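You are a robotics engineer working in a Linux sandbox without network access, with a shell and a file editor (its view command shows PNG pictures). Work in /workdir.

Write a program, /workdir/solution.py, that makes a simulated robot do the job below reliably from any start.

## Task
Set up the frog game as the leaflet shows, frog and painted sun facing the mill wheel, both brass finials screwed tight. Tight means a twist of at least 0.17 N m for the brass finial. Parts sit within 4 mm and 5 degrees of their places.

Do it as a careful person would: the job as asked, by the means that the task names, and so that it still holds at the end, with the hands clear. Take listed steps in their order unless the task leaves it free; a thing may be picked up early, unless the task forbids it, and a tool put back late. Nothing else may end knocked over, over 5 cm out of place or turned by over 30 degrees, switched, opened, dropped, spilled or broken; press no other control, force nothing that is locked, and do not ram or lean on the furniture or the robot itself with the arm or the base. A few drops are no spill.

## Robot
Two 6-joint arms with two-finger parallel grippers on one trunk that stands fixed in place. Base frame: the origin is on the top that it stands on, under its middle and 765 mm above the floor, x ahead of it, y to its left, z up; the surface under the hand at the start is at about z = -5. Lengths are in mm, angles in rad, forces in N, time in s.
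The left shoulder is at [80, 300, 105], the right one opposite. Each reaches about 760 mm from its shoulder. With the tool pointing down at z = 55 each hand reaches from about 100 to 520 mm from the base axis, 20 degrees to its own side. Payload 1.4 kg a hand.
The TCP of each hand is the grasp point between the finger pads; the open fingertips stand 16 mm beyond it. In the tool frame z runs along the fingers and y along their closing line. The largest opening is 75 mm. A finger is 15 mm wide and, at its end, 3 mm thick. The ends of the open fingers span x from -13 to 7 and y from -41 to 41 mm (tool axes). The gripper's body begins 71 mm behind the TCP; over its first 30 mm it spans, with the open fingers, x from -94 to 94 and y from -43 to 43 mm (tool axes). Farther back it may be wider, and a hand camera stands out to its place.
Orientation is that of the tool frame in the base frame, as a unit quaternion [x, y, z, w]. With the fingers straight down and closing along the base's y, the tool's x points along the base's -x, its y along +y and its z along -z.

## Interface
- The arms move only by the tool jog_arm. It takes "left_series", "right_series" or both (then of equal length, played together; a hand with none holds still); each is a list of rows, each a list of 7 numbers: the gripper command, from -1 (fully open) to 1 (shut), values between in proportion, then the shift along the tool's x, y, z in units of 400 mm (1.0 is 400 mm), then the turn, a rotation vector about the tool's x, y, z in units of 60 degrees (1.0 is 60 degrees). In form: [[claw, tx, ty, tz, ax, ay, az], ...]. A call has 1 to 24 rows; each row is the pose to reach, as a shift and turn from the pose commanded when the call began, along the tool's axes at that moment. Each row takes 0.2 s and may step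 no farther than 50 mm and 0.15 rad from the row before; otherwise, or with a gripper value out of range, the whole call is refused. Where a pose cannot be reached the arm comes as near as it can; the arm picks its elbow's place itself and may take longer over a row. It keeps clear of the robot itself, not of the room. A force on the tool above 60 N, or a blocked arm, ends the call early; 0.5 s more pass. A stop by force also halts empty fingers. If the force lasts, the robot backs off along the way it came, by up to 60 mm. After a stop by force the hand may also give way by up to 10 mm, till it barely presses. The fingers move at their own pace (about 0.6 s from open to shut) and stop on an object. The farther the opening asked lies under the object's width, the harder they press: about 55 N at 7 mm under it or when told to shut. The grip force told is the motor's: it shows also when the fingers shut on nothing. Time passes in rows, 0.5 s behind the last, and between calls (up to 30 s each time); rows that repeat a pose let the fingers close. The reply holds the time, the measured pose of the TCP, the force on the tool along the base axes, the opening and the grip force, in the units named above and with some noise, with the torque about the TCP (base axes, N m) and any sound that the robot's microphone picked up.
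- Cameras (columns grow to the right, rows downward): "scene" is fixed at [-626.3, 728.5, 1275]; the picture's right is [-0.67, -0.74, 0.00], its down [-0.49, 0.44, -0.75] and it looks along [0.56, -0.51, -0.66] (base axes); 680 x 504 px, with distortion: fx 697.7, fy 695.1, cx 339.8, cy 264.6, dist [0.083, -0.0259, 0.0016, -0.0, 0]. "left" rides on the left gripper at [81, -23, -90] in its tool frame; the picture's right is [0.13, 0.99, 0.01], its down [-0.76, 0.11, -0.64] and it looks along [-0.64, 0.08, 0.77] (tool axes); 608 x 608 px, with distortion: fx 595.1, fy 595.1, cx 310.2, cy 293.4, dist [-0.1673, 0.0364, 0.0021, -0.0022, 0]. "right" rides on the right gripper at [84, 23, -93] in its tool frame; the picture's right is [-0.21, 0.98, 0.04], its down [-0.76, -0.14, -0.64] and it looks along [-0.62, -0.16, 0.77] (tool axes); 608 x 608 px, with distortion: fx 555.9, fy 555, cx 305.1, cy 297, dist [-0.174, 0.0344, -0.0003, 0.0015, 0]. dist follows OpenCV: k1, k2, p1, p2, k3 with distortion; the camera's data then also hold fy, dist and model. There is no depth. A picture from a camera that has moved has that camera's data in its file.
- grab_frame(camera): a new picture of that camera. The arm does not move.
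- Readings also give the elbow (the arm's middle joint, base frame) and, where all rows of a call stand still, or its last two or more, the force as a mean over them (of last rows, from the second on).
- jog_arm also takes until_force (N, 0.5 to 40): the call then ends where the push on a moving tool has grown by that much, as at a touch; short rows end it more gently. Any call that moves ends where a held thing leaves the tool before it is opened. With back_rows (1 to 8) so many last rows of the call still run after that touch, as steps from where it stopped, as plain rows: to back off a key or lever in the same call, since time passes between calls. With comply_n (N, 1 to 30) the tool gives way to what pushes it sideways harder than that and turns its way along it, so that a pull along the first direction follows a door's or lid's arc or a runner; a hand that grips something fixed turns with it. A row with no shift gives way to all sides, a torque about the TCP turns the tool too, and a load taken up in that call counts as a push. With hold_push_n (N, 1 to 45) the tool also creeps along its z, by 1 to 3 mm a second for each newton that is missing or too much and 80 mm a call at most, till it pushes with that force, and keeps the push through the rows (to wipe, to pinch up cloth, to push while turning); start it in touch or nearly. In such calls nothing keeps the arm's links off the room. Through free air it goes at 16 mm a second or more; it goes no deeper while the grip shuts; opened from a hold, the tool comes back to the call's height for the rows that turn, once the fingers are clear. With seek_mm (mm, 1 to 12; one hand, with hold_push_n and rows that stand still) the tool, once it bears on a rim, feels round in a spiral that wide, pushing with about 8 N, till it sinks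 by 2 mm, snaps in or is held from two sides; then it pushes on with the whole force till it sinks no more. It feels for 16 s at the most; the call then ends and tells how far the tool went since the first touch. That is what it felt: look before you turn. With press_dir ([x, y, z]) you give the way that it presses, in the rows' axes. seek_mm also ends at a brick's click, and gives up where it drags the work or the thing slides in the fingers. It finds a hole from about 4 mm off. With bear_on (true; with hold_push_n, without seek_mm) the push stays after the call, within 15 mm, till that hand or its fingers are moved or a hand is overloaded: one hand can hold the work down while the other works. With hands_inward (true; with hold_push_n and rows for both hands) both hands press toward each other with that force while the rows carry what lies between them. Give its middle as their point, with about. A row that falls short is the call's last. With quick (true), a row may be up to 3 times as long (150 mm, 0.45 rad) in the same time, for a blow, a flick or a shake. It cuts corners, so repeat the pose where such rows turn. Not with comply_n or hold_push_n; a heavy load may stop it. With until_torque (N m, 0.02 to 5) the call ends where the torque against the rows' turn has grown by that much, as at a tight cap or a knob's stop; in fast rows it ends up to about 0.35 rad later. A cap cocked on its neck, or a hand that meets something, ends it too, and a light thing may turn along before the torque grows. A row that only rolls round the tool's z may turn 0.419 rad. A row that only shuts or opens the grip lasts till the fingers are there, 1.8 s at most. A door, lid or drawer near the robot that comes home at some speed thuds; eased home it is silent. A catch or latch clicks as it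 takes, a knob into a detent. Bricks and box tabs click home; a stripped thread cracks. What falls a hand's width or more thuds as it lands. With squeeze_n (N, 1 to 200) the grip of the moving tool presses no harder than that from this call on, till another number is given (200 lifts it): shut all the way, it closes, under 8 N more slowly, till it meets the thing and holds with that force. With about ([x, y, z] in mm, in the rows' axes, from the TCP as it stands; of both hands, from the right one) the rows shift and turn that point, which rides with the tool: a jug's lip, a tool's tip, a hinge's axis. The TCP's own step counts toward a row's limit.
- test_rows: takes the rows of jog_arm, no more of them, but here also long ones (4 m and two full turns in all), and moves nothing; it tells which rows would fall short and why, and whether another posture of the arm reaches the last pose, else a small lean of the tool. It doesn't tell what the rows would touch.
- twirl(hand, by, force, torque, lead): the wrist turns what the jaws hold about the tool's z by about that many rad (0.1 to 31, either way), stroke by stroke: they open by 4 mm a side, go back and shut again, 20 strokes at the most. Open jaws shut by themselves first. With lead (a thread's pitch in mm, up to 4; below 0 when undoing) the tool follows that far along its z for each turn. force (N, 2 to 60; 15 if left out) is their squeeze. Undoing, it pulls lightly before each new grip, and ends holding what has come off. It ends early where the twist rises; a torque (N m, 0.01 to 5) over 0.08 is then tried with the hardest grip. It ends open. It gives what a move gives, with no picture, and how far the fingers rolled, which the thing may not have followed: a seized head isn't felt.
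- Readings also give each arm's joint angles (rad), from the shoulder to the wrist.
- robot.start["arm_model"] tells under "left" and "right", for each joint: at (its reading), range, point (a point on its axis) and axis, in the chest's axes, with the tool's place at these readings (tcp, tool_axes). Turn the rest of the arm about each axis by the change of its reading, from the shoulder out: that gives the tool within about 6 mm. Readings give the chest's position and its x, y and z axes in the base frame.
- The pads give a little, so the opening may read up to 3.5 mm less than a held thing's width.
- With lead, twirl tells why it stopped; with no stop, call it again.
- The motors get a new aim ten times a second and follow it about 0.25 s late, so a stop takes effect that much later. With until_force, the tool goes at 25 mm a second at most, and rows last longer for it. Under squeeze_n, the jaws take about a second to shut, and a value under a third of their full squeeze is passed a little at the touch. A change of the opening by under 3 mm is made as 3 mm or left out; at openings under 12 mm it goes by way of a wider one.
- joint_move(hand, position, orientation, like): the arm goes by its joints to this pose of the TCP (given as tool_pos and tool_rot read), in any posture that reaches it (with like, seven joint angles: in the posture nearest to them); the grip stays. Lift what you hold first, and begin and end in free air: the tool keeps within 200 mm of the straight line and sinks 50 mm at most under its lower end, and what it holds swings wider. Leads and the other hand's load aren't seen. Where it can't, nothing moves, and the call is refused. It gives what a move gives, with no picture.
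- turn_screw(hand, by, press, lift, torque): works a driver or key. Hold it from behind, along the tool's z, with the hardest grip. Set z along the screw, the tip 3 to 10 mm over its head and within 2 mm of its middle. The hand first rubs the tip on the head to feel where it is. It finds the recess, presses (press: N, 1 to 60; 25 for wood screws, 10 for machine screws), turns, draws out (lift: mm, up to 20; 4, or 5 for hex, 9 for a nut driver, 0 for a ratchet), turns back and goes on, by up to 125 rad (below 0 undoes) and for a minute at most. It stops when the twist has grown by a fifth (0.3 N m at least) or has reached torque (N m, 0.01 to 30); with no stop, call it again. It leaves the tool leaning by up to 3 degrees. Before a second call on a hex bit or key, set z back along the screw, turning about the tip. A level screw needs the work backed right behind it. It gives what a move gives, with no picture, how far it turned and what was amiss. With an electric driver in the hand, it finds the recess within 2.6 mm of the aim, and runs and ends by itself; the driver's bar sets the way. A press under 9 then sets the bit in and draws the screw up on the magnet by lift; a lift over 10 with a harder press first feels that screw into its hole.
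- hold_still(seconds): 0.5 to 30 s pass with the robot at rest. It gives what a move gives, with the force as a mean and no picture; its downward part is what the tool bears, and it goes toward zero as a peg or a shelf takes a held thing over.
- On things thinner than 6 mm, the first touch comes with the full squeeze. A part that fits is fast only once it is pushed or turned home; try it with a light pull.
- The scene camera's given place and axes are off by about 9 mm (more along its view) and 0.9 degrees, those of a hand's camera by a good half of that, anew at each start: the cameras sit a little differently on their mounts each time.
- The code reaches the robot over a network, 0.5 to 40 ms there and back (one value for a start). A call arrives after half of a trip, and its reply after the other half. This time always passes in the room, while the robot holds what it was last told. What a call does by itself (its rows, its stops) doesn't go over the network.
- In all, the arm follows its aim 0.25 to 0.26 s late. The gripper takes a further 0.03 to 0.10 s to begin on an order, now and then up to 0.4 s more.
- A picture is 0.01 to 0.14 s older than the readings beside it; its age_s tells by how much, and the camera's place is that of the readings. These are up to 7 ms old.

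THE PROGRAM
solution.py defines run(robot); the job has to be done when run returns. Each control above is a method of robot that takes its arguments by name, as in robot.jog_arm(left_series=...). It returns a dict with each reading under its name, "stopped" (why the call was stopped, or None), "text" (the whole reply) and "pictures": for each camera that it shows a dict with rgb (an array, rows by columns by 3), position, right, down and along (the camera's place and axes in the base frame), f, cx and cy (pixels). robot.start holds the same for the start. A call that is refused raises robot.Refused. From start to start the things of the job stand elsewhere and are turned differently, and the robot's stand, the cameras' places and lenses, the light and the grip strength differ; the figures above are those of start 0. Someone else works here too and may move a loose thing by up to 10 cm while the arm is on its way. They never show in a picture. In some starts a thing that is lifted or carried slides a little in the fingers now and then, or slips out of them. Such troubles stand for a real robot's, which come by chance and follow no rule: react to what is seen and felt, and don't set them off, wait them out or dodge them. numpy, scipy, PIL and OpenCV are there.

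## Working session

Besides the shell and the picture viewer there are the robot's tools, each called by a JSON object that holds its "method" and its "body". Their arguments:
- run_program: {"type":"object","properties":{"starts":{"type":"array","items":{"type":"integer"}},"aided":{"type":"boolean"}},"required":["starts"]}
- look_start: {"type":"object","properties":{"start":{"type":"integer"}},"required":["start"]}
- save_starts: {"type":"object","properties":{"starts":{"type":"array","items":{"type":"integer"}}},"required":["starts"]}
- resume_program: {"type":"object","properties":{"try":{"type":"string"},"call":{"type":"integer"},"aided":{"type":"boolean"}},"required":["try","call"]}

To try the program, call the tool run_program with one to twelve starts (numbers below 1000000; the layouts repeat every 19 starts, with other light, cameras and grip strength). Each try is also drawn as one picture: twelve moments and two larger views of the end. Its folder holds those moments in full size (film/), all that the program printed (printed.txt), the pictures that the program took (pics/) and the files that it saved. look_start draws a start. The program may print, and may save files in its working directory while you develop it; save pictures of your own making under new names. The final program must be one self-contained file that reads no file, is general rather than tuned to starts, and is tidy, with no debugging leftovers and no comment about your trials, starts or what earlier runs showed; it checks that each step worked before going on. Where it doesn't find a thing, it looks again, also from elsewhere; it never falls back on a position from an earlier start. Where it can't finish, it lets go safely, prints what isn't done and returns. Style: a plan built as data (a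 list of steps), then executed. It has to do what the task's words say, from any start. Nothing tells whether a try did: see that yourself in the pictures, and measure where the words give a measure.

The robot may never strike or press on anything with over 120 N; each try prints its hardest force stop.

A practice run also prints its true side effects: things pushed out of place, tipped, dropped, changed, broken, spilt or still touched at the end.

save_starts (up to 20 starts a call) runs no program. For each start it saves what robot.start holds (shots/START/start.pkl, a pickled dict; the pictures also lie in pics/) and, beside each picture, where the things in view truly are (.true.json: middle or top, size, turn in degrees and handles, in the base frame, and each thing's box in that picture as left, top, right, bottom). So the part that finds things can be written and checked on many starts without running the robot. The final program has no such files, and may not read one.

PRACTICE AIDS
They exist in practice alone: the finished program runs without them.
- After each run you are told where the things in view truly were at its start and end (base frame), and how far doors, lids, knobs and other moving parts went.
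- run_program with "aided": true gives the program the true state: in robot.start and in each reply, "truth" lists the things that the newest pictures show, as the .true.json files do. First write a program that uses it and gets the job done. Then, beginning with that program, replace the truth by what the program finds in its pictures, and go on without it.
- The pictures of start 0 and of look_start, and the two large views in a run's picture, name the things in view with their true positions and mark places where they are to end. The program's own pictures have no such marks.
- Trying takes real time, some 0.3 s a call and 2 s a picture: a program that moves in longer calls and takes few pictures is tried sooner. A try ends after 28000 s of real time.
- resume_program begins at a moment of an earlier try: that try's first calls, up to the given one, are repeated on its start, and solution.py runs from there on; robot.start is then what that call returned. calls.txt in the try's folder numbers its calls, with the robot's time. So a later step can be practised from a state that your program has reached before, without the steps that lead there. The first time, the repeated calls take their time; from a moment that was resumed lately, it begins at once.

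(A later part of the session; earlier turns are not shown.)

```bash
cd /workdir && cat src/h_fit.py
```

```text
# ---------------------------------------------------------------- handling the parts

KNOB, KNOB_WIDTH, THREAD_PITCH = 21.0, 25, 1.4
FENCE_CORNER, FENCE_TAB = 132.3 * X, -12.0 * Z


def in_place(thing, goal):
    """Whether a thing fills the shape that it would have at a goal, to 2 mm and 2 degrees."""
    solid, off = thing.kind.solid, inv(goal) @ thing.pose
    return (np.linalg.norm(apply(off, solid.middle) - solid.middle) < 2.2
            and solid.distance(apply(off, solid.corners)).max() < 1.5 + 2 * DEG * solid.radius)


def leaning(angle, height):
    """The panel over its seat, with its top leaning toward the sun's side."""
    return shift(0, 0, height) @ turn(X, -angle)


def rearing(angle, height, back=2.0):
    """A fence over its seat, with its tall end raised."""
    return shift(-back, 0, height) @ about(FENCE_CORNER, turn(Y, -angle))


class Fitter(Scout):
    """Takes parts with the right hand and fits them while the left hand watches.

    Seats, and the poses that a held part is steered through, are in the cabinet's frame.
    """

    taken_at = None

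    # ------------------------------------------------------------ taking and leaving

    def take(self, thing, move):
        arm, kind = self.right, thing.kind
        grip = move.grip @ move.pick.skew
        arm.set_width(move.width + move.pick.spare)
        self.travel_to(arm, thing.pose @ grip @ shift(0, 0, -APPROACH))
        arm.settle(thing.pose @ grip @ shift(0, 0, -APPROACH), PAD * Z, 1.0, 2)
        view = self.picture(arm)
        fit = fit_solid([view], kind.solid, thing.pose, spread_about(grip, spread(1.0, 0.6)),
                        self.room.screens(thing.middle, [thing]), (12, 8, 5, 3, 2, 2), 0.1)
        trace(' take', kind.name, move.width, fit.score, fit.shown, (inv(thing.pose @ grip) @ fit.pose @ grip)[:3, 3])
        keep_fit([view], kind.name, fit)
        if fit.score < 0.3 and fit.shown > 30:
            raise Trouble(f"the {kind.name} has moved")
        thing.pose = fit.pose
        arm.glide([thing.pose @ grip], 9.0, 2)
        off = apply(inv(thing.pose @ grip) @ arm.tool, PAD * Z) - PAD * Z
        if np.linalg.norm(off) < 5:
            arm.grip(0, squeeze_n=200)
        trace('  shut', arm.width, off)
        if not -4 < arm.width - move.width < 2.5:
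            self.let_go(move.width + move.pick.spare)
            raise Trouble(f"the fingers missed the {kind.name}")
        arm.load, arm.held, self.taken_at = thing, shift(-off[0], 0, -off[2]) @ inv(move.grip), arm.tool
        self.lift()

    def unwedge(self):
        """Frees a panel that is jammed in one slot of the rack because its other end stands beside the other slot.

        That end, the lower one, is raised over its slot and swung into line, as far as the arm reaches.
        """
        arm, panel = self.right, self.right.load.pose
        side, tool = np.sign(panel[2, 0]), arm.tool
        slot = apply(panel, (70 * side, 0, 10))
        askew = sum(np.arctan(np.tan(heading(rack.pose) - heading(panel))) for rack in self.room.of("rack"))
        raised = shift(3 * Z) @ about(slot, turn(panel[:3, 1], side * 12 * DEG)) @ tool
        tools = [raised, about(slot, turn(Z, np.clip(askew, -8 * DEG, 8 * DEG))) @ raised]
        if arm.solve(shift(0, 0, arm.load.kind.rise) @ tools)[1].min() > 0:
            arm.glide(tools, 4.0, 2, 1.0 * Z)
            trace('  unwedged', askew / DEG, arm.tool[:3, 3] - tools[1][:3, 3], rotvec(arm.tool @ inv(tools[1])) / DEG)

    def lift(self):
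        """Raises the held part straight up, twisting it to and fro and pulling harder where it sticks."""
        arm, kind = self.right, self.right.load.kind
        if kind.name == "panel" and 1 * DEG < abs(arm.load.pose[2, 0]) < 5 * DEG:
            self.unwedge()
        top, middle = shift(0, 0, kind.rise) @ arm.tool, arm.load.middle
        twists = [about(middle, turn(Z, angle * DEG)) @ top for angle in (4, -4, 3, -3, 1.5)]
        for pull in (0, 0.5, 1.5, 3, 4.5, 7):
            arm.glide([tool for tool in twists if pull and arm.solve(tool)[1] > -0.05] + [top], 8.0, 2, pull * Z)
            trace('  lift', pull, arm.tool[:3, 3] - top[:3, 3])
            if arm.tool[2, 3] > top[2, 3] - 7:
                arm.burden = pull
                arm.weigh()
                trace('  weight', arm.burden, arm.width)
                return
        raise Trouble(f"the {kind.name} is stuck")

    def let_go(self, width):
        """Opens the fingers and draws them back."""
        arm = self.right
        arm.load = None
        arm.relax()
        arm.grip(width, squeeze_n=200)
        back = arm.tool @ shift(0, 0, -APPROACH)
        axis = unit(np.cross(back[:3, 3] - arm.base, Z))
        arm.glide([about(back[:3, 3], turn(axis, arm.least_turn(back, back[:3, 3], axis))) @ back])

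    def set_down(self, tool):
        arm = self.right
        self.travel_to(arm, shift(0, 0, arm.load.kind.rise) @ tool)
        arm.settle(shift(0, 0, arm.load.kind.rise) @ tool, PAD * Z, 1.5, 2)
        arm.glide([shift(0, 0, -3) @ tool], 4.0, 2, -arm.burden * Z)
        trace('  set down', arm.tool[:3, 3] - tool[:3, 3])
        self.let_go(arm.width + 12)

    # ------------------------------------------------------------ steering a held part

    def holding(self, pose):
        """The pose of the tool that holds the part at a pose."""
        return self.cabinet.pose @ pose @ inv(self.right.held)

    def miss(self, pose, point):
        """How far a point of the held part is from where a pose puts it."""
        return apply(inv(self.cabinet.pose) @ self.right.tool @ self.right.held, point) - apply(pose, point)

    def locate_load(self, views, spans, mark=None):
        """Corrects the pose of the held part to where the views show it against the cabinet.

        It is sought in ever wider spans till it fits well.  Gives the fit's weight.
        """
        arm, thing = self.right, self.right.load
        wobbles = [0.1 if self.anchor(view, mark) else 1.5 if view.arm is arm else 6.0 for view in views]
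        best = Fit(thing.pose, 0.0, 0.0)
        for span in spans:
            swings = np.arange(-int(span / 1.5), int(span / 1.5) + 1) * 3 / thing.kind.solid.radius
            axes, give = ([Y], (0.15, 0.5, 0.15)) if span < 6 else ([X, Y, Z], (0.3, 0.5, 0.3))
            poses = [arm.tool @ about(PAD * Z, turn(axis, swing)) @ arm.held for swing in swings for axis in axes]
            doubt = spread_about(inv(arm.held) @ shift(PAD * Z), min(span, 6) * spread(0.5, give))
            fit = find_solid(views, thing.kind.solid, poses, span, doubt, self.room.screens(thing.middle, [thing]), wobbles)
            trace('   locate', span, wobbles, fit.score, int(fit.shown), fit.pose[:3, 3] - thing.pose[:3, 3], rotvec(inv(arm.tool) @ fit.pose @ inv(arm.held)) / DEG, np.abs(fit.slips).max(initial=0))
            keep_fit(views, thing.kind.name, fit)
            if fit.weight > best.weight + 0.08:
                best = fit
            if best.weight > 0.6:
                break
        if best.weight > 0.35:
            thing.pose, arm.held = best.pose, inv(arm.tool) @ best.pose
        return best.weight

    def approach(self, pose, tip, mark=None):
        """Brings the held part to a pose and finds it there from three sides; the left hand stays to watch."""
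        arm, held, point = self.right, self.right.held, apply(pose, tip) * [0.9, 0.9, 0.6]
        self.travel_to(arm, self.holding(pose))
        views, best_place = [self.watch(self.left, point, 260)], self.left.joints
        views.append(self.watch(self.left, point, 260, views))
        if self.move_cabinet(views, 6):
            raise Trouble("the cabinet has moved")
        if self.locate_load(views + [self.picture(arm)], (3, 8, 15), mark) < 0.4:
            raise Trouble(f"the {arm.load.kind.name} is not to be seen in the fingers")
        if np.greater(gap(inv(held), inv(arm.held)), (8, 5 * DEG)).any():
            raise Trouble(f"the {arm.load.kind.name} has slid in the fingers")
        self.travel(self.left, best_place)
        arm.glide([self.holding(pose)], 5.0)

    def hover(self, pose, tip, mark=None):
        """Holds the part still at a pose, with its tip true to half a millimetre."""
        arm = self.right
        arm.glide([self.holding(pose)], 5.0)
        for _ in range(5):
            arm.settle(self.holding(pose), apply(arm.held, tip), 0.7, 3)
            self.locate_load([self.picture(a) for a in self.arms], (1, 8), mark)
            trace('  hover', self.miss(pose, tip), rotvec(arm.tool @ inv(self.holding(pose))) / DEG)
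            if np.linalg.norm(self.miss(pose, tip) * [1, 1, 0.2]) < 0.6:
                break

    def dip(self, mouth, tip, depth):
        """Lowers the hovering part till its tip would be `depth` below the mouth of its seat."""
        arm = self.right
        for height in (3, 1, -2, -depth):
            aim = self.holding(shift(0, 0, height) @ mouth)
            arm.glide([aim], 2.0)
            arm.trim(aim, apply(arm.held, tip), np.full(3, 0.5 * (height > 0)))
        trace('  dip', self.miss(mouth, tip))

    def enter(self, mouth, tip, mark=None, sunk=3.0, before=0):
        """Gets the tip of the held part into its seat; at the pose `mouth` the tip is level with the seat's rim."""
        self.approach(shift(-before, 0, 10) @ mouth, tip, mark)
        for _ in range(2):
            self.hover(shift(0, 0, 6) @ mouth, tip, mark)
            self.dip(mouth, tip, 6)
            for size in (0.6, 1.0, 0):
                if self.miss(mouth, tip)[2] < -sunk:
                    return
                self.right.shake(self.holding(shift(0, 0, -6) @ mouth), size)
                trace('  shaken', self.miss(mouth, tip))
            self.right.glide([self.holding(shift(0, 0, 10) @ mouth)], 5.0)
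        raise Trouble(f"the {self.right.load.kind.name} finds no way into its seat")

    def lower(self, seat):
        """Takes the entered part down till it stops, wiggling and pushing it where it binds."""
        arm, stuck = self.right, 0
        height = self.miss(seat, np.zeros(3))[2]
        while stuck < (4 if height > 1 else 1):
            aim = self.holding(shift(0, 0, max(height - 7, -4)) @ seat)
            if stuck or height < 4:
                arm.shake(aim, 1.0, -(1 + 2 * stuck) * Z)
            else:
                arm.glide([aim], 4.0)
            now = self.miss(seat, np.zeros(3))[2]
            height, stuck = now, stuck + 1 if now > height - 2 else 0
        trace('  lowered', stuck, self.miss(seat, np.zeros(3)), rotvec(arm.tool @ inv(self.holding(seat))) / DEG)
        self.let_go(arm.width + 12)

    # ------------------------------------------------------------ the ways in which parts go in

    def plug(self, seat):
        """Sets a part's peg, pins or axle straight down into its seat."""
        arm, depth = self.right, self.right.load.kind.depth
        joints, room = arm.solve(self.holding(seat))
        if room < 0 or self.room.clearance(arm, joints, arm.width + 6, [arm.load]) < -4:
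            raise Trouble(f"the {arm.load.kind.name} sits too far askew in the fingers")
        self.enter(shift(0, 0, depth) @ seat, -depth * seat[2, :3])
        self.lower(seat)

    def post_at(self, seat):
        return min(self.room.of("post"), key=lambda post: gap(post.pose, self.cabinet.pose @ seat)[0])

    def slide_fence(self, seat):
        """Sets the tall end's corner into the post's groove, levels the fence on the way down, and plugs its tab."""
        arm = self.right
        corner = apply(self.cabinet.pose @ seat @ rearing(0, 110), FENCE_CORNER)
        angle = max(6 * DEG, arm.least_turn(self.holding(seat @ rearing(0, 110)), corner, -self.cabinet.pose[:3, 1]))
        self.enter(seat @ rearing(angle, POST_HEIGHT), FENCE_CORNER, self.post_at(seat), before=12)
        for share, height in ((1, 80), (0.7, 60), (0.3, 40), (0, 22)):
            arm.glide([self.holding(seat @ rearing(share * angle, height, -2))], 5.0)
            trace('  slide', angle / DEG, self.miss(seat @ rearing(share * angle, height, 0), FENCE_CORNER))
        self.enter(seat @ shift(-FENCE_TAB), FENCE_TAB)
        self.lower(seat)

    def slide_panel(self, seat):
        """Rests the leaning panel in the mouths of both grooves, since the hand can't hold it upright so high."""
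        arm, ends = self.right, mirrored(115 * X + 3 * Y, X)
        over = self.cabinet.pose @ seat @ leaning(0, 112)
        lean = max(16 * DEG, arm.least_turn(over @ inv(arm.held), over[:3, 3], -over[:3, 0]))
        self.approach(shift(-18 * X) @ seat @ leaning(lean, 112), np.zeros(3))
        for aside in (0, 1, -1, 2, -2):
            self.hover(seat @ shift(aside * X) @ leaning(lean, 108), np.zeros(3))
            self.dip(seat @ shift(aside * X) @ leaning(lean, 102), np.zeros(3), 10)
            arm.shake(self.holding(seat @ leaning(lean, 92)))
            trace('  ends', lean / DEG, *self.miss(seat, ends))
            if self.miss(seat, ends)[:, 2].max() < POST_HEIGHT - 2.5:
                mark(self, 'mouths')
                return self.erect_panel(seat, lean)
            arm.glide([self.holding(seat @ leaning(lean, 112))], 5.0)
        raise Trouble("the panel finds no way into the grooves")

    def erect_panel(self, seat, lean):
        """Stands the leaning panel up between the loosened fingers, and lets it down the grooves in a light grip."""
        arm, along = self.right, (self.cabinet.pose @ seat)[:3, 0]
        rising = [(angle, np.interp(angle, (12, 40), (93, 96))) for angle in np.linspace(lean / DEG, 12, 8)]
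        sinking = [(8, 90), (2, 84), (-4, 78), (-4, 70), (-2, 50), (-2, -3)]
        arm.load, arm.burden = None, 0.0
        arm.glide([self.holding(seat @ leaning(lean, rising[0][1]))])
        arm.held = arm.held @ shift(0, 0, max(0, apply(inv(arm.held), PAD * Z)[2] - PANEL_GRIP - 2))
        tools = [self.holding(seat @ leaning(angle * DEG, height)) for angle, height in rising + sinking]
        twisted = max(arm.least_turn(tool, apply(tool, PAD * Z), -along) for tool in tools)
        tools = [about(apply(tool, PAD * Z), turn(along, -twisted * min(1, k / 7))) @ tool for k, tool in enumerate(tools)]
        arm.grip(12 + 17 * np.sin(twisted))
        arm.glide(tools[:8], 5.0, 2)
        arm.grip(0, squeeze_n=4)
        trace('  erect', twisted / DEG, arm.width, arm.tool[:3, 3] - tools[7][:3, 3])
        if arm.width > 3:
            arm.glide(tools[8:], 7.0)
        trace('  slid', arm.width, arm.tool[:3, 3] - tools[-1][:3, 3])
        self.let_go(36)

    def strokes(self, knob):
        """Poses of the tool against a finial's knob at a point, clockwise over the widest angle in easy reach."""
        arm, best = self.right, []
        yaws = np.arctan2(*(knob - arm.base)[1::-1]) + np.arange(72, -73, -4) * DEG
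        for pitch in np.arange(44, 70, 4) * DEG:
            tools = np.array([tool_rot(yaw, pitch) @ shift(0, 0, -PAD) for yaw in yaws])
            joints, room = arm.solve(shift(knob) @ tools)
            free = (room > 0.06) & (joints[:, 2] > min(0.85, joints[:, 2].max() - 0.28))
            free[free] = self.room.clearance(arm, joints[free], KNOB_WIDTH + 10, self.room.of("finial")) > 3
            runs = [[k for k, _ in run] for clear, run in itertools.groupby(enumerate(free), lambda f: f[1]) if clear]
            best = max([best] + [tools[run][max(0, len(run) - 31) // 2:][:31] for run in runs], key=len)
        if len(best) < 6:
            raise Trouble("the hand has no room to turn the finial")
        return best

    def lag(self):
        """How far the right hand is held back from turning clockwise."""
        return -rotvec(self.right.commanded @ inv(self.right.read))[2]

    def set_on_stud(self, seat):
        self.enter(seat @ shift(0, 0, STUD), np.zeros(3), self.post_at(seat), 1.0)
        self.let_go(KNOB_WIDTH + 12)

    def screw_down(self, finial, seat):
        """Turns a finial down its stud, stroke by stroke, till it withstands a firm twist."""
        arm, lowest = self.right, apply(self.cabinet.pose @ seat, KNOB * Z)
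        finial.pose = shift(*lowest[:2], finial.pose[2, 3])
        stroke = self.strokes(apply(finial.pose, KNOB * Z))
        tools, asides, place = finial.pose @ shift(KNOB * Z) @ stroke, np.zeros(2), len(stroke) // 2
        arm.set_width(KNOB_WIDTH + 14)
        self.travel_to(arm, tools[place] @ shift(0, 0, -APPROACH))
        arm.glide([tools[place]], 9.0)
        try:
            for count in range(10 * 90 // len(stroke)):
                arm.glide(tools[place::-1], 44.0, 1)
                arm.grip(0, squeeze_n=18)
                asides[0] += 0.6 * self.side_pull(tools[0])
                arm.glide(shift(-3 * Z) @ tools, 32.0, 1)
                asides[1] += 0.6 * self.side_pull(tools[-1])
                trace('  stroke', len(tools), arm.width, self.lag() / DEG, apply(arm.tool, PAD * Z) - lowest, asides)
                if (count % 4 == 3 or self.lag() > 0.9 * DEG) and self.tighten(tools):
                    return
                arm.grip(KNOB_WIDTH + 10)
                finial.pose[2, 3] = max(finial.pose[2, 3] - THREAD_PITCH * len(stroke) / 90, lowest[2] - KNOB)
                tools = finial.pose @ shift(KNOB * Z) @ stroke @ [shift(y * Y) for y in np.linspace(*asides, len(stroke))]
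                place = np.argmin([gap(arm.tool, tool)[1] for tool in tools])
            raise Trouble("the finial does not go tight")
        finally:
            self.let_go(KNOB_WIDTH + 12)

    def side_pull(self, aim):
        """How far the gripped finial has drawn the hand from its aim, along the closing line."""
        arm = self.right
        off = apply(arm.tool, PAD * Z) - apply(aim, PAD * Z)
        if abs(arm.width - KNOB_WIDTH) > 4 or np.linalg.norm(off[:2]) > 10:
            trace('  off', arm.width, off)
            raise Trouble("the fingers are off the finial")
        return off @ arm.tool[:3, 1]

    def tighten(self, tools):
        """Twists the finial in the hardest grip.  Gives whether it held the hand back by well over the twist asked for."""
        arm, middle = self.right, len(tools) // 2
        arm.grip(KNOB_WIDTH + 10)
        arm.glide(tools[:middle - 3:-1], 44.0)
        arm.shake(tools[middle - 2])
        arm.grip(0, squeeze_n=200)
        for angle in range(3, 28, 2):
            arm.glide([about(apply(tools[0], PAD * Z), turn(Z, -angle * DEG)) @ tools[middle - 2]], 5.0, 1)
            trace('  tighten', angle, self.lag() / DEG, arm.torque)
            if self.lag() > 2.2 * DEG or (angle > 4 and self.lag() < 0.9 * DEG):
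                break
        return self.lag() > 2.2 * DEG


# ---------------------------------------------------------------- the plan

@dataclass
class Way:
    """How a part goes in: the Fitter's method, the poses against its seat of which the hand must reach one
    with a firm grip, and those against that one which it must reach as well."""
    method: object
    goals: tuple = (np.eye(4),)
    above: tuple = ()


@dataclass
class Step:
    words: str
    part: str
    seat: np.ndarray
    way: Way


PLUG, SCREW = Way(Fitter.plug), Way(Fitter.set_on_stud)
BETWEEN_POSTS = Way(Fitter.slide_panel, [leaning(a * DEG, 92) for a in range(18, 52, 3)], [20])
DOWN_THE_POST = Way(Fitter.slide_fence, above=[24, rearing(24 * DEG, 110)])
PLAN = [
    Step("the frog, facing the mill wheel", "frog", shift(0, 0, 0), PLUG),
    Step("the right mill fork", "fork", shift(-85, -27, 0), PLUG),
    Step("the left mill fork", "fork", shift(-85, 27, 0), PLUG),
    Step("the mill wheel", "wheel", shift(-85, 0, 25), PLUG),
    Step("the right bridge", "bridge", shift(-85, -80, 0) @ turn(Z, 90 * DEG), PLUG),
    Step("the left bridge", "bridge", shift(-85, 80, 0) @ turn(Z, 90 * DEG), PLUG),
    Step("the right post", "post", shift(110, -125, 0), PLUG),
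    Step("the left post", "post", shift(110, 125, 0), PLUG),
    Step("the panel, its sun facing the mill wheel", "panel", shift(110, 0, 0) @ turn(Z, 90 * DEG), BETWEEN_POSTS),
    Step("the right fence", "fence", shift(-30, -125, 0), DOWN_THE_POST),
    Step("the left fence", "fence", shift(-30, 125, 0), DOWN_THE_POST),
    Step("the right finial, screwed tight", "finial", shift(110, -125, POST_HEIGHT), SCREW),
    Step("the left finial, screwed tight", "finial", shift(110, 125, POST_HEIGHT), SCREW),
]
```

```bash
cd /workdir && cat src/i_job.py src/g_scout.py
```

```text
# ---------------------------------------------------------------- carrying it out

ATTEMPTS = 10


class Worker(Fitter):
    """Carries out steps, checks them and tries again where they fail."""

    def loose(self, name):
        """A part of a kind that is not yet in its place."""
        things = [thing for thing in self.room.of(name) if thing.seat is None]
        if not things:
            return self.seek(name, self.right.base)
        return min(things, key=lambda t: np.linalg.norm(t.middle - self.right.base) - 10 * self.room.level(t.middle))

    def sits(self, thing, seat):
        """Whether the cameras, as they stand, show a part in a seat."""
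        goal, views = self.cabinet.pose @ seat, [self.picture(arm) for arm in self.arms]
        thing.pose = goal
        views = [view for view in views if self.anchor(view)]
        fit = find_solid(views, thing.kind.solid, goal, 4, spread(1.0, 1.0), self.room.screens(thing.middle, [thing]))
        thing.pose = fit.pose
        trace(' sits', ''.join(v.arm.name[0] for v in views), fit.weight, (inv(goal) @ fit.pose)[:3, 3], rotvec(inv(goal) @ fit.pose) / DEG)
        keep_fit(views, thing.kind.name, fit)
        return fit.weight > 0.45 and in_place(thing, goal)

    def fit(self, way, seat):
        """Fits the held part, beginning anew where that is cut short while the hand still holds it."""
        for tries_left in reversed(range(4 if self.right.load.kind.small else 7)):
            try:
                return way.method(self, seat)
            except Trouble as trouble:
                trace('AGAIN', trouble)
                if isinstance(trouble, Lost) or not (self.right.load and tries_left):
                    raise
                self.stand_by(self.left)

    def attempt(self, step, thing, shunned):
        """Takes a part one move nearer to its seat.  Gives whether it is seen to sit there."""
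        arm, kind = self.right, thing.kind
        self.examine(thing)
        if step.way is SCREW and gap(thing.pose, self.cabinet.pose @ step.seat)[0] < 1.5 * STUD:
            self.screw_down(thing, step.seat)
            self.examine(thing)
            return in_place(thing, self.cabinet.pose @ step.seat)
        if in_place(thing, self.cabinet.pose @ step.seat):
            return True
        seats = [step.seat @ twin for twin in kind.twins]
        goals = np.array([self.cabinet.pose @ seat @ goal for goal in step.way.goals for seat in seats])
        move = self.room.next_move(arm, thing, goals, step.way.above or [kind.rise], shunned)
        trace(' move', move.goal, move.cost, move.pick.cost)
        shunned.append(thing.pose @ move.grip)
        self.take(thing, move)
        shunned.pop()
        if move.goal is None:
            self.set_down(move.pose @ move.grip)
            return False
        mark(self, 'held')
        self.fit(step.way, seats[move.goal % len(seats)])
        return step.way is not SCREW and self.sits(thing, step.seat)

    def free_hand(self):
        """Puts down what the hand still holds: at a free place, or else where it was taken from."""
        arm = self.right
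        if arm.load:
            self.stand_by(self.left)
            tool = self.room.way_down(arm) if arm.load.kind.small else None
            self.set_down(self.taken_at if tool is None else tool)

    def carry_out(self, step):
        thing, last_seen, shunned, why = None, None, [], "it does not go in"
        for _ in range(ATTEMPTS):
            try:
                self.free_hand()
                thing = thing or (self.loose(step.part) if last_seen is None else self.seek(step.part, last_seen))
                if self.attempt(step, thing, shunned):
                    thing.seat, thing.pose = step.seat, self.cabinet.pose @ step.seat
                    return
            except Lost as lost:
                trace('LOST', lost)
                if self.right.load:
                    self.let_go(OPEN_WIDTH / 2)
                self.room.things.remove(lost.thing)
                thing, last_seen, why = None, lost.thing.middle, lost
            except Trouble as trouble:
                trace('TROUBLE', trouble)
                why = trouble
        raise Trouble(why)

    def park(self):
        for action in (self.free_hand, lambda: self.stand_by(self.left), lambda: self.stand_by(self.right)):
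            with contextlib.suppress(Trouble):
                action()


def run(robot):
    worker, to_do = Worker(robot), list(PLAN)
    try:
        worker.calibrate()
        worker.take_stock()
        while to_do:
            worker.carry_out(to_do[0])
            to_do.pop(0)
    except (Trouble, robot.Refused) as trouble:
        print(f"Stopped, as {trouble}.  Not done:", "; ".join(step.words for step in to_do))
    worker.park()


# ---------------------------------------------------------------- moving and looking

STAND_BY = {"left": shift(150, 470, 260) @ tool_rot(1.1, 0.7), "right": shift(200, -290, 260) @ tool_rot(0.1, 0.7)}


class Scout:
    """Moves the arms about the room, and finds out with their cameras where things are."""

    def __init__(self, robot):
        self.robot = robot
        self.right, self.left = self.arms = Arm(robot, "right"), Arm(robot, "left")
        self.room = Room(self.arms)
        self.cabinet = None

    # ------------------------------------------------------------ moving

    def travel(self, arm, joints):
        """Takes an arm to a row of joints.  Where it is stopped, it goes back and tries another way."""
        arm.droop, dead_ends = np.zeros(6), []
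        for margin in (18.0, 7.0, 12.0, 5.0):
            path = self.room.route(arm, joints, margin, dead_ends)
            if path is not None:
                arm.follow(path, 30.0 if arm.load else 45.0, 3)
                if not arm.cut_short:
                    return
                dead_ends.append(arm.joints)
                way = np.vstack([np.linspace(a, b, 30) for a, b in zip(path, path[1:])])
                way = way[effort(way, arm.joints).argmin()::-1]
                trace('DEAD END', arm.name, arm.joints, joints)
                arm.follow(way[np.maximum.accumulate(effort(way, way[0])) < 0.5], 30.0)
        raise Trouble(f"the {arm.name} arm finds no way")

    def travel_to(self, arm, tool):
        joints, room = arm.solve(tool)
        if room < -0.01:
            raise Trouble(f"a place is out of the {arm.name} arm's reach")
        self.travel(arm, joints)

    def visit(self, arm, options, costs):
        """Goes to the cheapest of several rows of joints that the arm finds a way to."""
        for k in np.argsort(costs)[:6]:
            try:
                self.travel(arm, options[k])
                return k
            except Trouble:
                continue
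        raise Trouble(f"the {arm.name} arm finds no place to look from")

    def stand_by(self, arm):
        if gap(arm.tool, STAND_BY[arm.name])[0] > 20:
            self.travel_to(arm, STAND_BY[arm.name])

    def draw_in(self, arm):
        """Brings the hand in toward its own shoulder, level, since something may hang over it; then raises it."""
        out = (arm.tool[:3, 3] - arm.base) * [1, 1, 0]
        arm.glide([shift(190 * unit(out) - out + 8 * Z) @ arm.tool], 25.0)
        self.stand_by(arm)

    # ------------------------------------------------------------ pictures

    def picture(self, arm):
        view = arm.picture()
        view.screens += [(solid, other.tool, 3.0) for other in self.arms if other is not arm
                         for solid in (gripper_solid(round(other.width)), other.camera_solid)]
        keep_view(view)
        return view

    def look(self, arm, point, distance, before=(), skip=(), steep=0.5):
        """Takes a picture of a point, from a side unlike those of the views `before`."""
        options, costs = [], []
        for farther in (1, 1.35, 1.8):
            joints, sides, hidden = self.room.vantages(arm, point, distance * farther, skip, steep)
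            cost = 0.3 * effort(joints, arm.joints) + 5 * hidden + 1.2 * farther
            for view in before:
                cost += 3 * np.exp(-(np.linalg.norm(sides - unit(view.pose[:3, 3] - point), axis=1) / 0.7) ** 2)
            options.append(joints)
            costs.append(cost)
        self.visit(arm, np.vstack(options), np.concatenate(costs))
        return self.picture(arm)

    def survey(self, spots, distance, times=3.0):
        """Takes pictures till each of the spots has shown from several sides."""
        arm, room = self.right, self.room
        spots = room.random.permutation(spots) + 15 * Z
        arm.grip(OPEN_WIDTH)
        options = np.vstack([room.vantages(arm, spot, distance, steep=0.6)[0][::3] for spot in spots[:45]])
        eyes, lens = arm.forward(options) @ arm.mount, self.picture(arm)
        sides = eyes[:, None, :3, 3] - spots
        uv = lens.pixels(-sides @ eyes[:, :3, :3])
        shown = lens.inside(uv, 40) & (sample(lens.open_map(), uv) > 0.95)
        shown &= (np.linalg.norm(sides, axis=2) < 1.4 * distance) & (unit(sides)[..., 2] > 0.5)
        sides, fresh, wanted, views = unit(sides), np.ones(shown.shape), np.full(len(spots), times), []
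        while len(views) < 20:
            gains = (shown * fresh) @ wanted.clip(0) ** 1.5
            if gains.max() < min(8, len(spots) / 40):
                break
            k = self.visit(arm, options, 0.12 * effort(options, arm.joints) - np.log(gains + 1e-3))
            views.append(self.picture(arm))
            wanted -= shown[k] * fresh[k]
            fresh = np.where(shown[k], np.minimum(fresh, np.linalg.norm(sides - sides[k], axis=2) / 0.5), fresh)
        trace('survey', len(views), len(options), np.histogram(wanted, [-99, 0.5, 1.5, 2.5, 4])[0])
        return views

    # ------------------------------------------------------------ the cabinet

    def register(self, view, rough=False):
        """Finds the cabinet in a view.  Gives whether it was found."""
        cabinet, eye = self.cabinet.pose, view.pose[:3, 3]
        seen = inv(view.pose) @ cabinet

        def bare(placed):
            points, shown = apply(placed, CABINET_EDGES[0]), np.ones(len(CABINET_EDGES[0]), bool)
            things = [(t.kind.solid, t.pose if t.seat is None else placed @ t.seat, 0) for t in self.room.things[1:]]
            for solid, pose, _ in view.screens + things:
                shown[shown] = ~solid.hides(apply(inv(pose), points[shown]), apply(inv(pose), eye), 1.5)
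            return shown

        if rough:
            fits = [fit_cabinet(view, s, (10, 6, 4, 3, 2, 2), (30.0, 0.1), bare(view.pose @ s))
                    for s in guess_cabinet(view, seen) + [seen]]
        else:
            fits = [fit_cabinet(view, seen, reaches, (2.5, 0.5 * DEG), bare(cabinet))
                    for reaches in ((14, 9, 5, 3, 2, 2), (5, 3, 2))]
        seen, agree, shown = max(fits, key=lambda f: f[1])
        trace('    register', view.arm.name, rough, int(agree), shown, (inv(cabinet) @ view.pose @ seen)[:3, 3])
        if agree > (120 if rough else 50) and agree > (0.35 if rough else 0.5) * shown:
            view.on_cabinet = inv(seen)
        return view.on_cabinet is not None

    def find_cabinet(self):
        """Looks over the table, first where the scene camera shows green, till the cabinet's top shows."""
        arm, level = self.right, CABINET_HEIGHT - 5
        hint = green_patch(View(self.robot.start["pictures"]["scene"]), level)
        ahead = [np.array([arm.base[0] + 360, arm.base[1] + aside, level]) for aside in (0, 150, -150, 300)]
        views = []
        for point in ahead if hint is None else [hint, hint] + ahead:
            views.append(self.look(arm, point, min(380, np.linalg.norm((point - arm.base)[:2])), views[-1:]))
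            middle = green_patch(views[-1], level)
            self.cabinet = Thing(KINDS["cabinet"], shift(point if middle is None else middle))
            if self.register(views[-1], rough=True):
                seen = views[-1].pose @ inv(views[-1].on_cabinet)
                self.cabinet.pose = shift(*seen[:2, 3], level) @ turn(Z, heading(seen))
                self.room.things = [self.cabinet]
                return views[-1]
        raise Trouble("the cabinet is not to be seen")

    def views_of_cabinet(self, arm, count):
        """Pictures of the cabinet from postures as unlike each other as can be."""
        middle, views = self.cabinet.pose[:3, 3], []
        options = np.vstack([self.room.vantages(arm, middle + [dx, dy, 0], far, [self.cabinet], 0.42)[0]
                             for dx, dy, far in ((0, 0, 230), (-30, 0, 330), (0, 40 * arm.side, 420))])
        for _ in range(count):
            apart = cdist(options, [v.joints for v in views]).min(1) if views else 0
            self.visit(arm, options, 0.35 * effort(options, arm.joints) - apart)
            views.append(self.picture(arm))
            self.register(views[-1], rough=True)
        sight_fingers(arm, views)
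        self.stand_by(arm)
        return views

    def calibrate(self):
        """Finds the cabinet, and learns the arms' errors from many views of it."""
        room = self.room
        for arm in self.arms:
            self.draw_in(arm)
        for _ in range(3):
            room.keep_out(np.eye(4), UNSEEN_TABLE)
            views = [self.find_cabinet()]
            room.keep_out(shift(self.cabinet.pose[:3, 3]), UNSEEN_ROUND_CABINET)
            views += self.views_of_cabinet(self.left, 9) + self.views_of_cabinet(self.right, 14)
            calibrate(self.arms, views, self.cabinet)
            views = [view for view in views if self.register(view, rough=True)]
            misses = calibrate(self.arms, views, self.cabinet)
            room.table = self.cabinet.pose[2, 3] - CABINET_HEIGHT
            trace('calibrated', len(views), np.median(misses), misses.max())
            if max(misses[0], misses[-1], 2 * np.median(misses)) < 3 and len(views) > 14:
                return
        raise Trouble("the views of the cabinet don't agree")

    def watch(self, arm, point, distance, before=(), steep=0.3):
        """Sets a hand to look at a point in the cabinet's frame, such that the cabinet is found in its view."""
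        tried = list(before)
        for farther in (1, 1, 1.3, 1.5):
            view = self.look(arm, apply(self.cabinet.pose, point), distance * farther, tried, [self.cabinet], steep)
            if self.register(view) or self.register(view, rough=True):
                return view
            tried.append(view)
            point = 0.6 * point
        raise Trouble("the cabinet is not to be seen")

    def move_cabinet(self, views, least):
        """Takes the cabinet, with all that is fitted to it, to where the views show it, if that is `least` mm away in all."""
        seen, was = [view.pose @ inv(view.on_cabinet) for view in views], self.cabinet.pose
        trace('  cabinet', *[gap(pose, was) for pose in seen])
        if min(np.hypot(*np.multiply(gap(pose, was), (1, 150))) for pose in seen) < least:
            return False
        self.cabinet.pose = shift(*np.mean(seen, 0)[:2, 3], was[2, 3]) @ turn(Z, heading(np.mean(seen, 0)))
        trace('CABINET', gap(self.cabinet.pose, was))
        for thing in self.room.things:
            if thing.seat is not None:
                thing.pose = self.cabinet.pose @ thing.seat
        return True

    def follow_cabinet(self):
        self.stand_by(self.left)
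        self.move_cabinet([self.watch(self.right, -30 * X, 330, steep=0.7)], 2.5)

    def anchor(self, view, mark=None):
        """Places a view's camera by the cabinet, or else by a thing on it.  Gives whether either showed."""
        if view.on_cabinet is not None or self.register(view):
            moved = self.cabinet.pose @ view.on_cabinet @ inv(view.pose)
        elif mark:
            fit = fit_solid([view], mark.kind.solid, mark.pose, lying_doubt(mark.kind, mark.pose, 2.5, 0.2),
                            self.room.screens(mark.middle, [mark]), (16, 11, 7, 4, 3, 2, 2), 0.05)
            trace('    mark', view.arm.name, fit.score, fit.shown, fit.pose[:3, 3] - mark.pose[:3, 3])
            if fit.weight < 0.45:
                return False
            moved = mark.pose @ inv(fit.pose)
        else:
            return False
        view.pose = moved @ view.pose
        view.screens[0] = (view.screens[0][0], moved @ view.screens[0][1], 1.0)
        return True

    # ------------------------------------------------------------ the parts

    def take_stock(self):
        """Finds the things on the table, looking again if one is missing."""
        room, views = self.room, []
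        for distance in (380, 330):
            views += self.survey(room.spots(), distance, 2.0)
            if Finder(room, views).find_fixtures():
                break
        unseen = [box for box, name in zip(UNSEEN_ROUND_CABINET[1:], ("rack", "leaflet")) if not room.of(name)]
        room.keep_out(self.cabinet.pose, UNSEEN_ROUND_CABINET[:1] + unseen)
        spots = room.spots(*[arg for board in room.of("board") for arg in (board.middle, 310)])
        for distance, least in ((310, 0.56), (260, 0.5)):
            views += self.survey(spots, distance)
            if Finder(room, views).find_parts(spots, least):
                break
        room.keep_out(self.cabinet.pose, BEHIND_CABINET + unseen)

    def seek(self, name, near):
        """Looks for a part in ever wider circles round a point."""
        self.stand_by(self.left)
        views = []
        for radius, distance, least in ((150, 280, 0.55), (330, 320, 0.52), (np.inf, 300, 0.46)):
            spots = self.room.spots(near, radius)
            if len(spots):
                views += self.survey(spots, distance)
                thing = Finder(self.room, views).find_part(name, spots, least)
                if thing:
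                    return thing
        raise Trouble(f"a {name} is not to be found")

    def examine(self, thing):
        """Finds a part's exact pose in close views from several sides."""
        kind, views, on_cabinet = thing.kind, [], self.room.level(thing.middle) > self.room.table + 30
        self.stand_by(self.left)
        if on_cabinet:
            place = inv(self.cabinet.pose) @ thing.pose
            self.follow_cabinet()
            thing.pose = self.cabinet.pose @ place
        for _ in range(3):
            views.append(self.look(self.right, thing.middle, 150 + 1.2 * kind.solid.radius, views, [thing]))
            self.right.set_width(OPEN_WIDTH)
        wobbles = [0.2 if on_cabinet and self.anchor(view) else 0.7 for view in views]
        screens, doubt = self.room.screens(thing.middle, [thing]), lying_doubt(kind, thing.pose, 3, 4)
        poses = [about(thing.middle, turn(Z, k * 4 / kind.solid.radius)) @ thing.pose for k in range(-2, 3)]
        fits = [find_solid(views, kind.solid, poses, 8, doubt, screens, wobbles),
                fit_solid(views, kind.solid, thing.pose, doubt, screens, (12, 8, 5, 3, 2, 2), wobbles)]
        fit = judged(max(fits, key=lambda f: f.weight), kind, views, screens)
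        trace(' examine', kind.name, fit.weight, fit.shown, gap(fit.pose, thing.pose), np.abs(fit.slips).max())
        keep_fit(views, kind.name, fit)
        if fit.weight < 0.4 + kind.solid.radius / 900:
            raise Lost(thing, "is not where it was")
        thing.pose = fit.pose
```

```bash
cd /workdir && cat dev.py ex13.py lg.sh bad.sh b.sh ed.py; cat mv.py tru.py
```

```text
import pickle, time, sys, traceback
np.set_printoptions(precision=2, suppress=True, linewidth=200)
def undump(name):
    out,kw=pickle.load(open(name,'rb')); V=[]
    for d in out:
        v=View.__new__(View); v.__dict__.update(d); v.cache={}; v.arm=None; v.screens=[]; V.append(v)
    return V,kw
SEATS=[(s.part,s.seat) for s in PLAN]
LOG=sys.stdout; SPY=None; META=None
def trace(*a):
    def f(x):
        if isinstance(x,(float,np.floating)): return '%.2f'%x
        if isinstance(x,tuple): return '('+' '.join(map(f,x))+')'
        if isinstance(x,np.ndarray) and x.ndim==1: return '['+' '.join('%.1f'%y for y in x)+']'
        return str(x)
    LOG.write(('%d '%SPY.n if SPY else '')+' '.join(map(f,a))+'\n'); LOG.flush()
def slim(v):
    d={k:x for k,x in v.__dict__.items() if k not in('cache','arm','screens','rgb')}; d['hand']=v.arm.name; d['tools']=[s[1] for s in v.screens]; d['widths']=[a.width for a in (W_[0].arms if W_ else []) if a is not v.arm]; return d
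def keep(*a):
    if META: pickle.dump(a,META); META.flush()
def keep_view(v): v.n=SPY.n if SPY else 0; keep('view',v.n,slim(v))
def keep_fit(views,name,fit): keep('fit',SPY.n if SPY else 0,[slim(v) for v in views],name,fit.pose,fit.slips,fit.score,[(t.kind.name,t.pose) for t in W_[0].room.things] if W_ else [])
ARMKEYS=('held','burden','droop','offset','sag','play','stand','mount','told_mount','finger_mount','lash','claw','commanded')
W_=[]
def save_state(w,name):
    pickle.dump(dict(arms={a.name:{k:getattr(a,k) for k in ARMKEYS} for a in w.arms},things=[(t.kind.name,t.pose,t.seat) for t in w.room.things],zones=w.room.zones,table=w.room.table,home=w.taken_at,
      loads={a.name:(w.room.things.index(a.load),a.held) for a in w.arms if a.load}),open(name,'wb'))
def mark(w,tag):
    if SPY: save_state(w,'s%d.pkl'%SPY.n); trace('##',tag)
def load_state(w,name):
    s=pickle.load(open(name,'rb'))
    for a in w.arms: a.__dict__.update(s['arms'][a.name]); a.motors=None; a.note(w.robot.start)
    w.room.things=[Thing(KINDS[n],p,q) for n,p,q in s['things']]; w.room.zones=s['zones']; w.room.table=s['table']; w.cabinet=w.room.of('cabinet')[0]; w.taken_at=s.get('home')
    for a in w.arms:
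        if a.name in s['loads']: i,h=s['loads'][a.name]; a.load,a.held=w.room.things[i],h
class Spy:
    def __init__(s,robot): s.robot=robot; s.start=robot.start; s.Refused=robot.Refused; s.n=0
    def __getattr__(s,name):
        def call(**k):
            r=getattr(s.robot,name)(**k); s.n+=1
            odd=[l[:200] for l in r['text'].split('\n') if 'reach' in l or l.strip() and not l.startswith(('left','right','time_s','chest','truth','picture','Picture'))] if name!='grab_frame' else []
            if odd or r['stopped']: trace('!',str(r['stopped'])[:90],odd if not r['stopped'] else odd[1:])
            if name=='grab_frame' and 'truth' in r: keep('truth',s.n,[{k:t.get(k) for k in('name','centre','yaw','tilt','foot_top_z')} for t in r['truth']])
            return r
        return call
def run(robot):
    global LOG,SPY,META
    robot=SPY=Spy(robot); LOG=open('log.txt','w'); META=open('meta.pkl','wb')
    try: main(robot)
    except Exception: trace(traceback.format_exc()); print(traceback.format_exc()[-100:])
def resumed(robot,name):
    robot.start['pictures']=pickle.load(open('/workdir/shots/0/start.pkl','rb'))['pictures']
    w=Worker(robot); load_state(w,'/workdir/runs/'+name); W_.append(w)
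    n=name.split('/s')[-1][:-4]; SPY.n=int(n) if n.isdigit() else 0
    return w
def fresh(robot):
    w=Worker(robot); W_.append(w); w.calibrate(); w.take_stock(); return w
def steps(w,which,go_on=False):
    for k in which:
        mark(w,'step %d %s'%(k,PLAN[k].part))
        try: w.carry_out(PLAN[k])
        except Trouble as e:
            trace('FAILED',k,e); print('FAILED',k,e)
            if not go_on: break
    mark(w,'end'); w.park()
def main(robot):
    steps(fresh(robot),range(13))
grep -v "register\| found \|^ \|^$\|^During\|^Trace" runs/$1/log.txt | awk -v a=${2:-0} -v b=${3:-99999} '$1>=a && $1<=b' | cut -c1-${4:-130}
for t in "$@"; do echo "== $t"; grep "TROUBLE\|AGAIN\|CABINET\|LOST\|FAILED\|DEAD\| ! \|Error" runs/$t/log.txt | cut -c1-${W:-170} | head -${N:-14}; done
cd /workdir; cat src/[a-x]_*.py dev.py $1 > solution.py; python3 chk.py
def sub(name, old, new, count=1):
    p='/workdir/src/'+[f for f in __import__('os').listdir('/workdir/src') if f.startswith(name)][0]; s=open(p).read()
    assert s.count(old)>=1 and (count!=1 or s.count(old)==1), (name, s.count(old), old[:60])
    open(p,'w').write(s.replace(old,new))
def redef(name, start, new, end=None):
    """replace from the line starting with `start` up to the next def/class/comment-rule at the same or lesser indent"""
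    import re,os
    p='/workdir/src/'+[f for f in os.listdir('/workdir/src') if f.startswith(name)][0]; s=open(p).read()
    assert s.count('\n'+start)==1,(name,start,s.count('\n'+start))
    i=s.index('\n'+start)+1; ind=len(start)-len(start.lstrip())
    m=re.compile(r'\n\n+ {0,%d}\S'%ind).search(s,i)
    j=m.start() if m else len(s.rstrip('\n'))
    open(p,'w').write(s[:i]+new.strip('\n')+s[j:])
from mfit import *
@functools.cache
def files(t):
    F=sorted(glob.glob(f'/workdir/runs/{t}/pics/*.png'),key=lambda f:int(f.split('/')[-1].split('_')[0])); F=[f for f in F if '/000_' not in f]
    return dict(zip([r[1] for r in records(t) if r[0]=='view'][::-1],F[::-1]))
@functools.cache
def records(t):
    f=open(f'/workdir/runs/{t}/meta.pkl','rb'); out=[]
    while True:
        try: out.append(pickle.load(f))
        except Exception: return out
w0=Worker(Fake(0)); CAMS=dict(left=w0.right.camera_solid,right=w0.left.camera_solid)
def view_of(t,d):
    v=View.__new__(View); v.__dict__.update(d); v.cache={}; v.arm=type('A',(),dict(name=d['hand']))
    v.rgb=cv2.imread(files(t)[d['n']])[...,::-1].copy()
    v.screens=[([gripper_solid(round(d['width'])),gripper_solid(round((d.get('widths') or [30])[0])),CAMS[d['hand']]][k],T,1.0+2*(k>0)) for k,T in enumerate(d['tools'])]; return v
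def views_of(t,a,b): return [view_of(t,r[2]) for r in records(t) if r[0]=='view' and a<=r[1]<=b]
def state_of(t,n):
    w=Worker(Fake(0)); load_state(w,f'/workdir/runs/{t}/s{n}.pkl')
    for a in w.arms: a.motors=a.motor_joints(a.solve(STAND_BY[a.name])[0],0)
    return w
if __name__=='__main__':
    t=sys.argv[1]; size=int(sys.argv[2]); ims=[]; RR=records(t)
    for n in sys.argv[3:]:
        if n[0]=='v': ims+=[upright(v,size) for v in views_of(t,*[int(x) for x in (n[1:].split('-')*2)[:2]])]; continue
        _,_,D,name,pose,slips,score,things=[r for r in RR if r[0]=='fit' and r[1]==int(n)][-1]; S=KINDS[name].solid
        ims+=[draw(view_of(t,d),S,pose,S.radius*1.3+8,size,sl) for d,sl in zip(D,slips)]
    sheet(ims,min(len(ims),1500//size))
from mv import *
t=sys.argv[1]; last={}
a,b=(int(sys.argv[3]),int(sys.argv[4])) if len(sys.argv)>3 else (0,1e9)
for r in records(t):
    if r[0]=='truth' and a<=r[1]<=b:
        for x in r[2]:
            if any(k in x['name'] for k in sys.argv[2].split(',')):
                c=np.array(x['centre']); L=last.setdefault(x['name'],[])
                if all(np.linalg.norm(c-p)>1.5 for p in L[-4:]): L.append(c); print(r[1],x['name'],c,x['yaw'],x['tilt'])
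```

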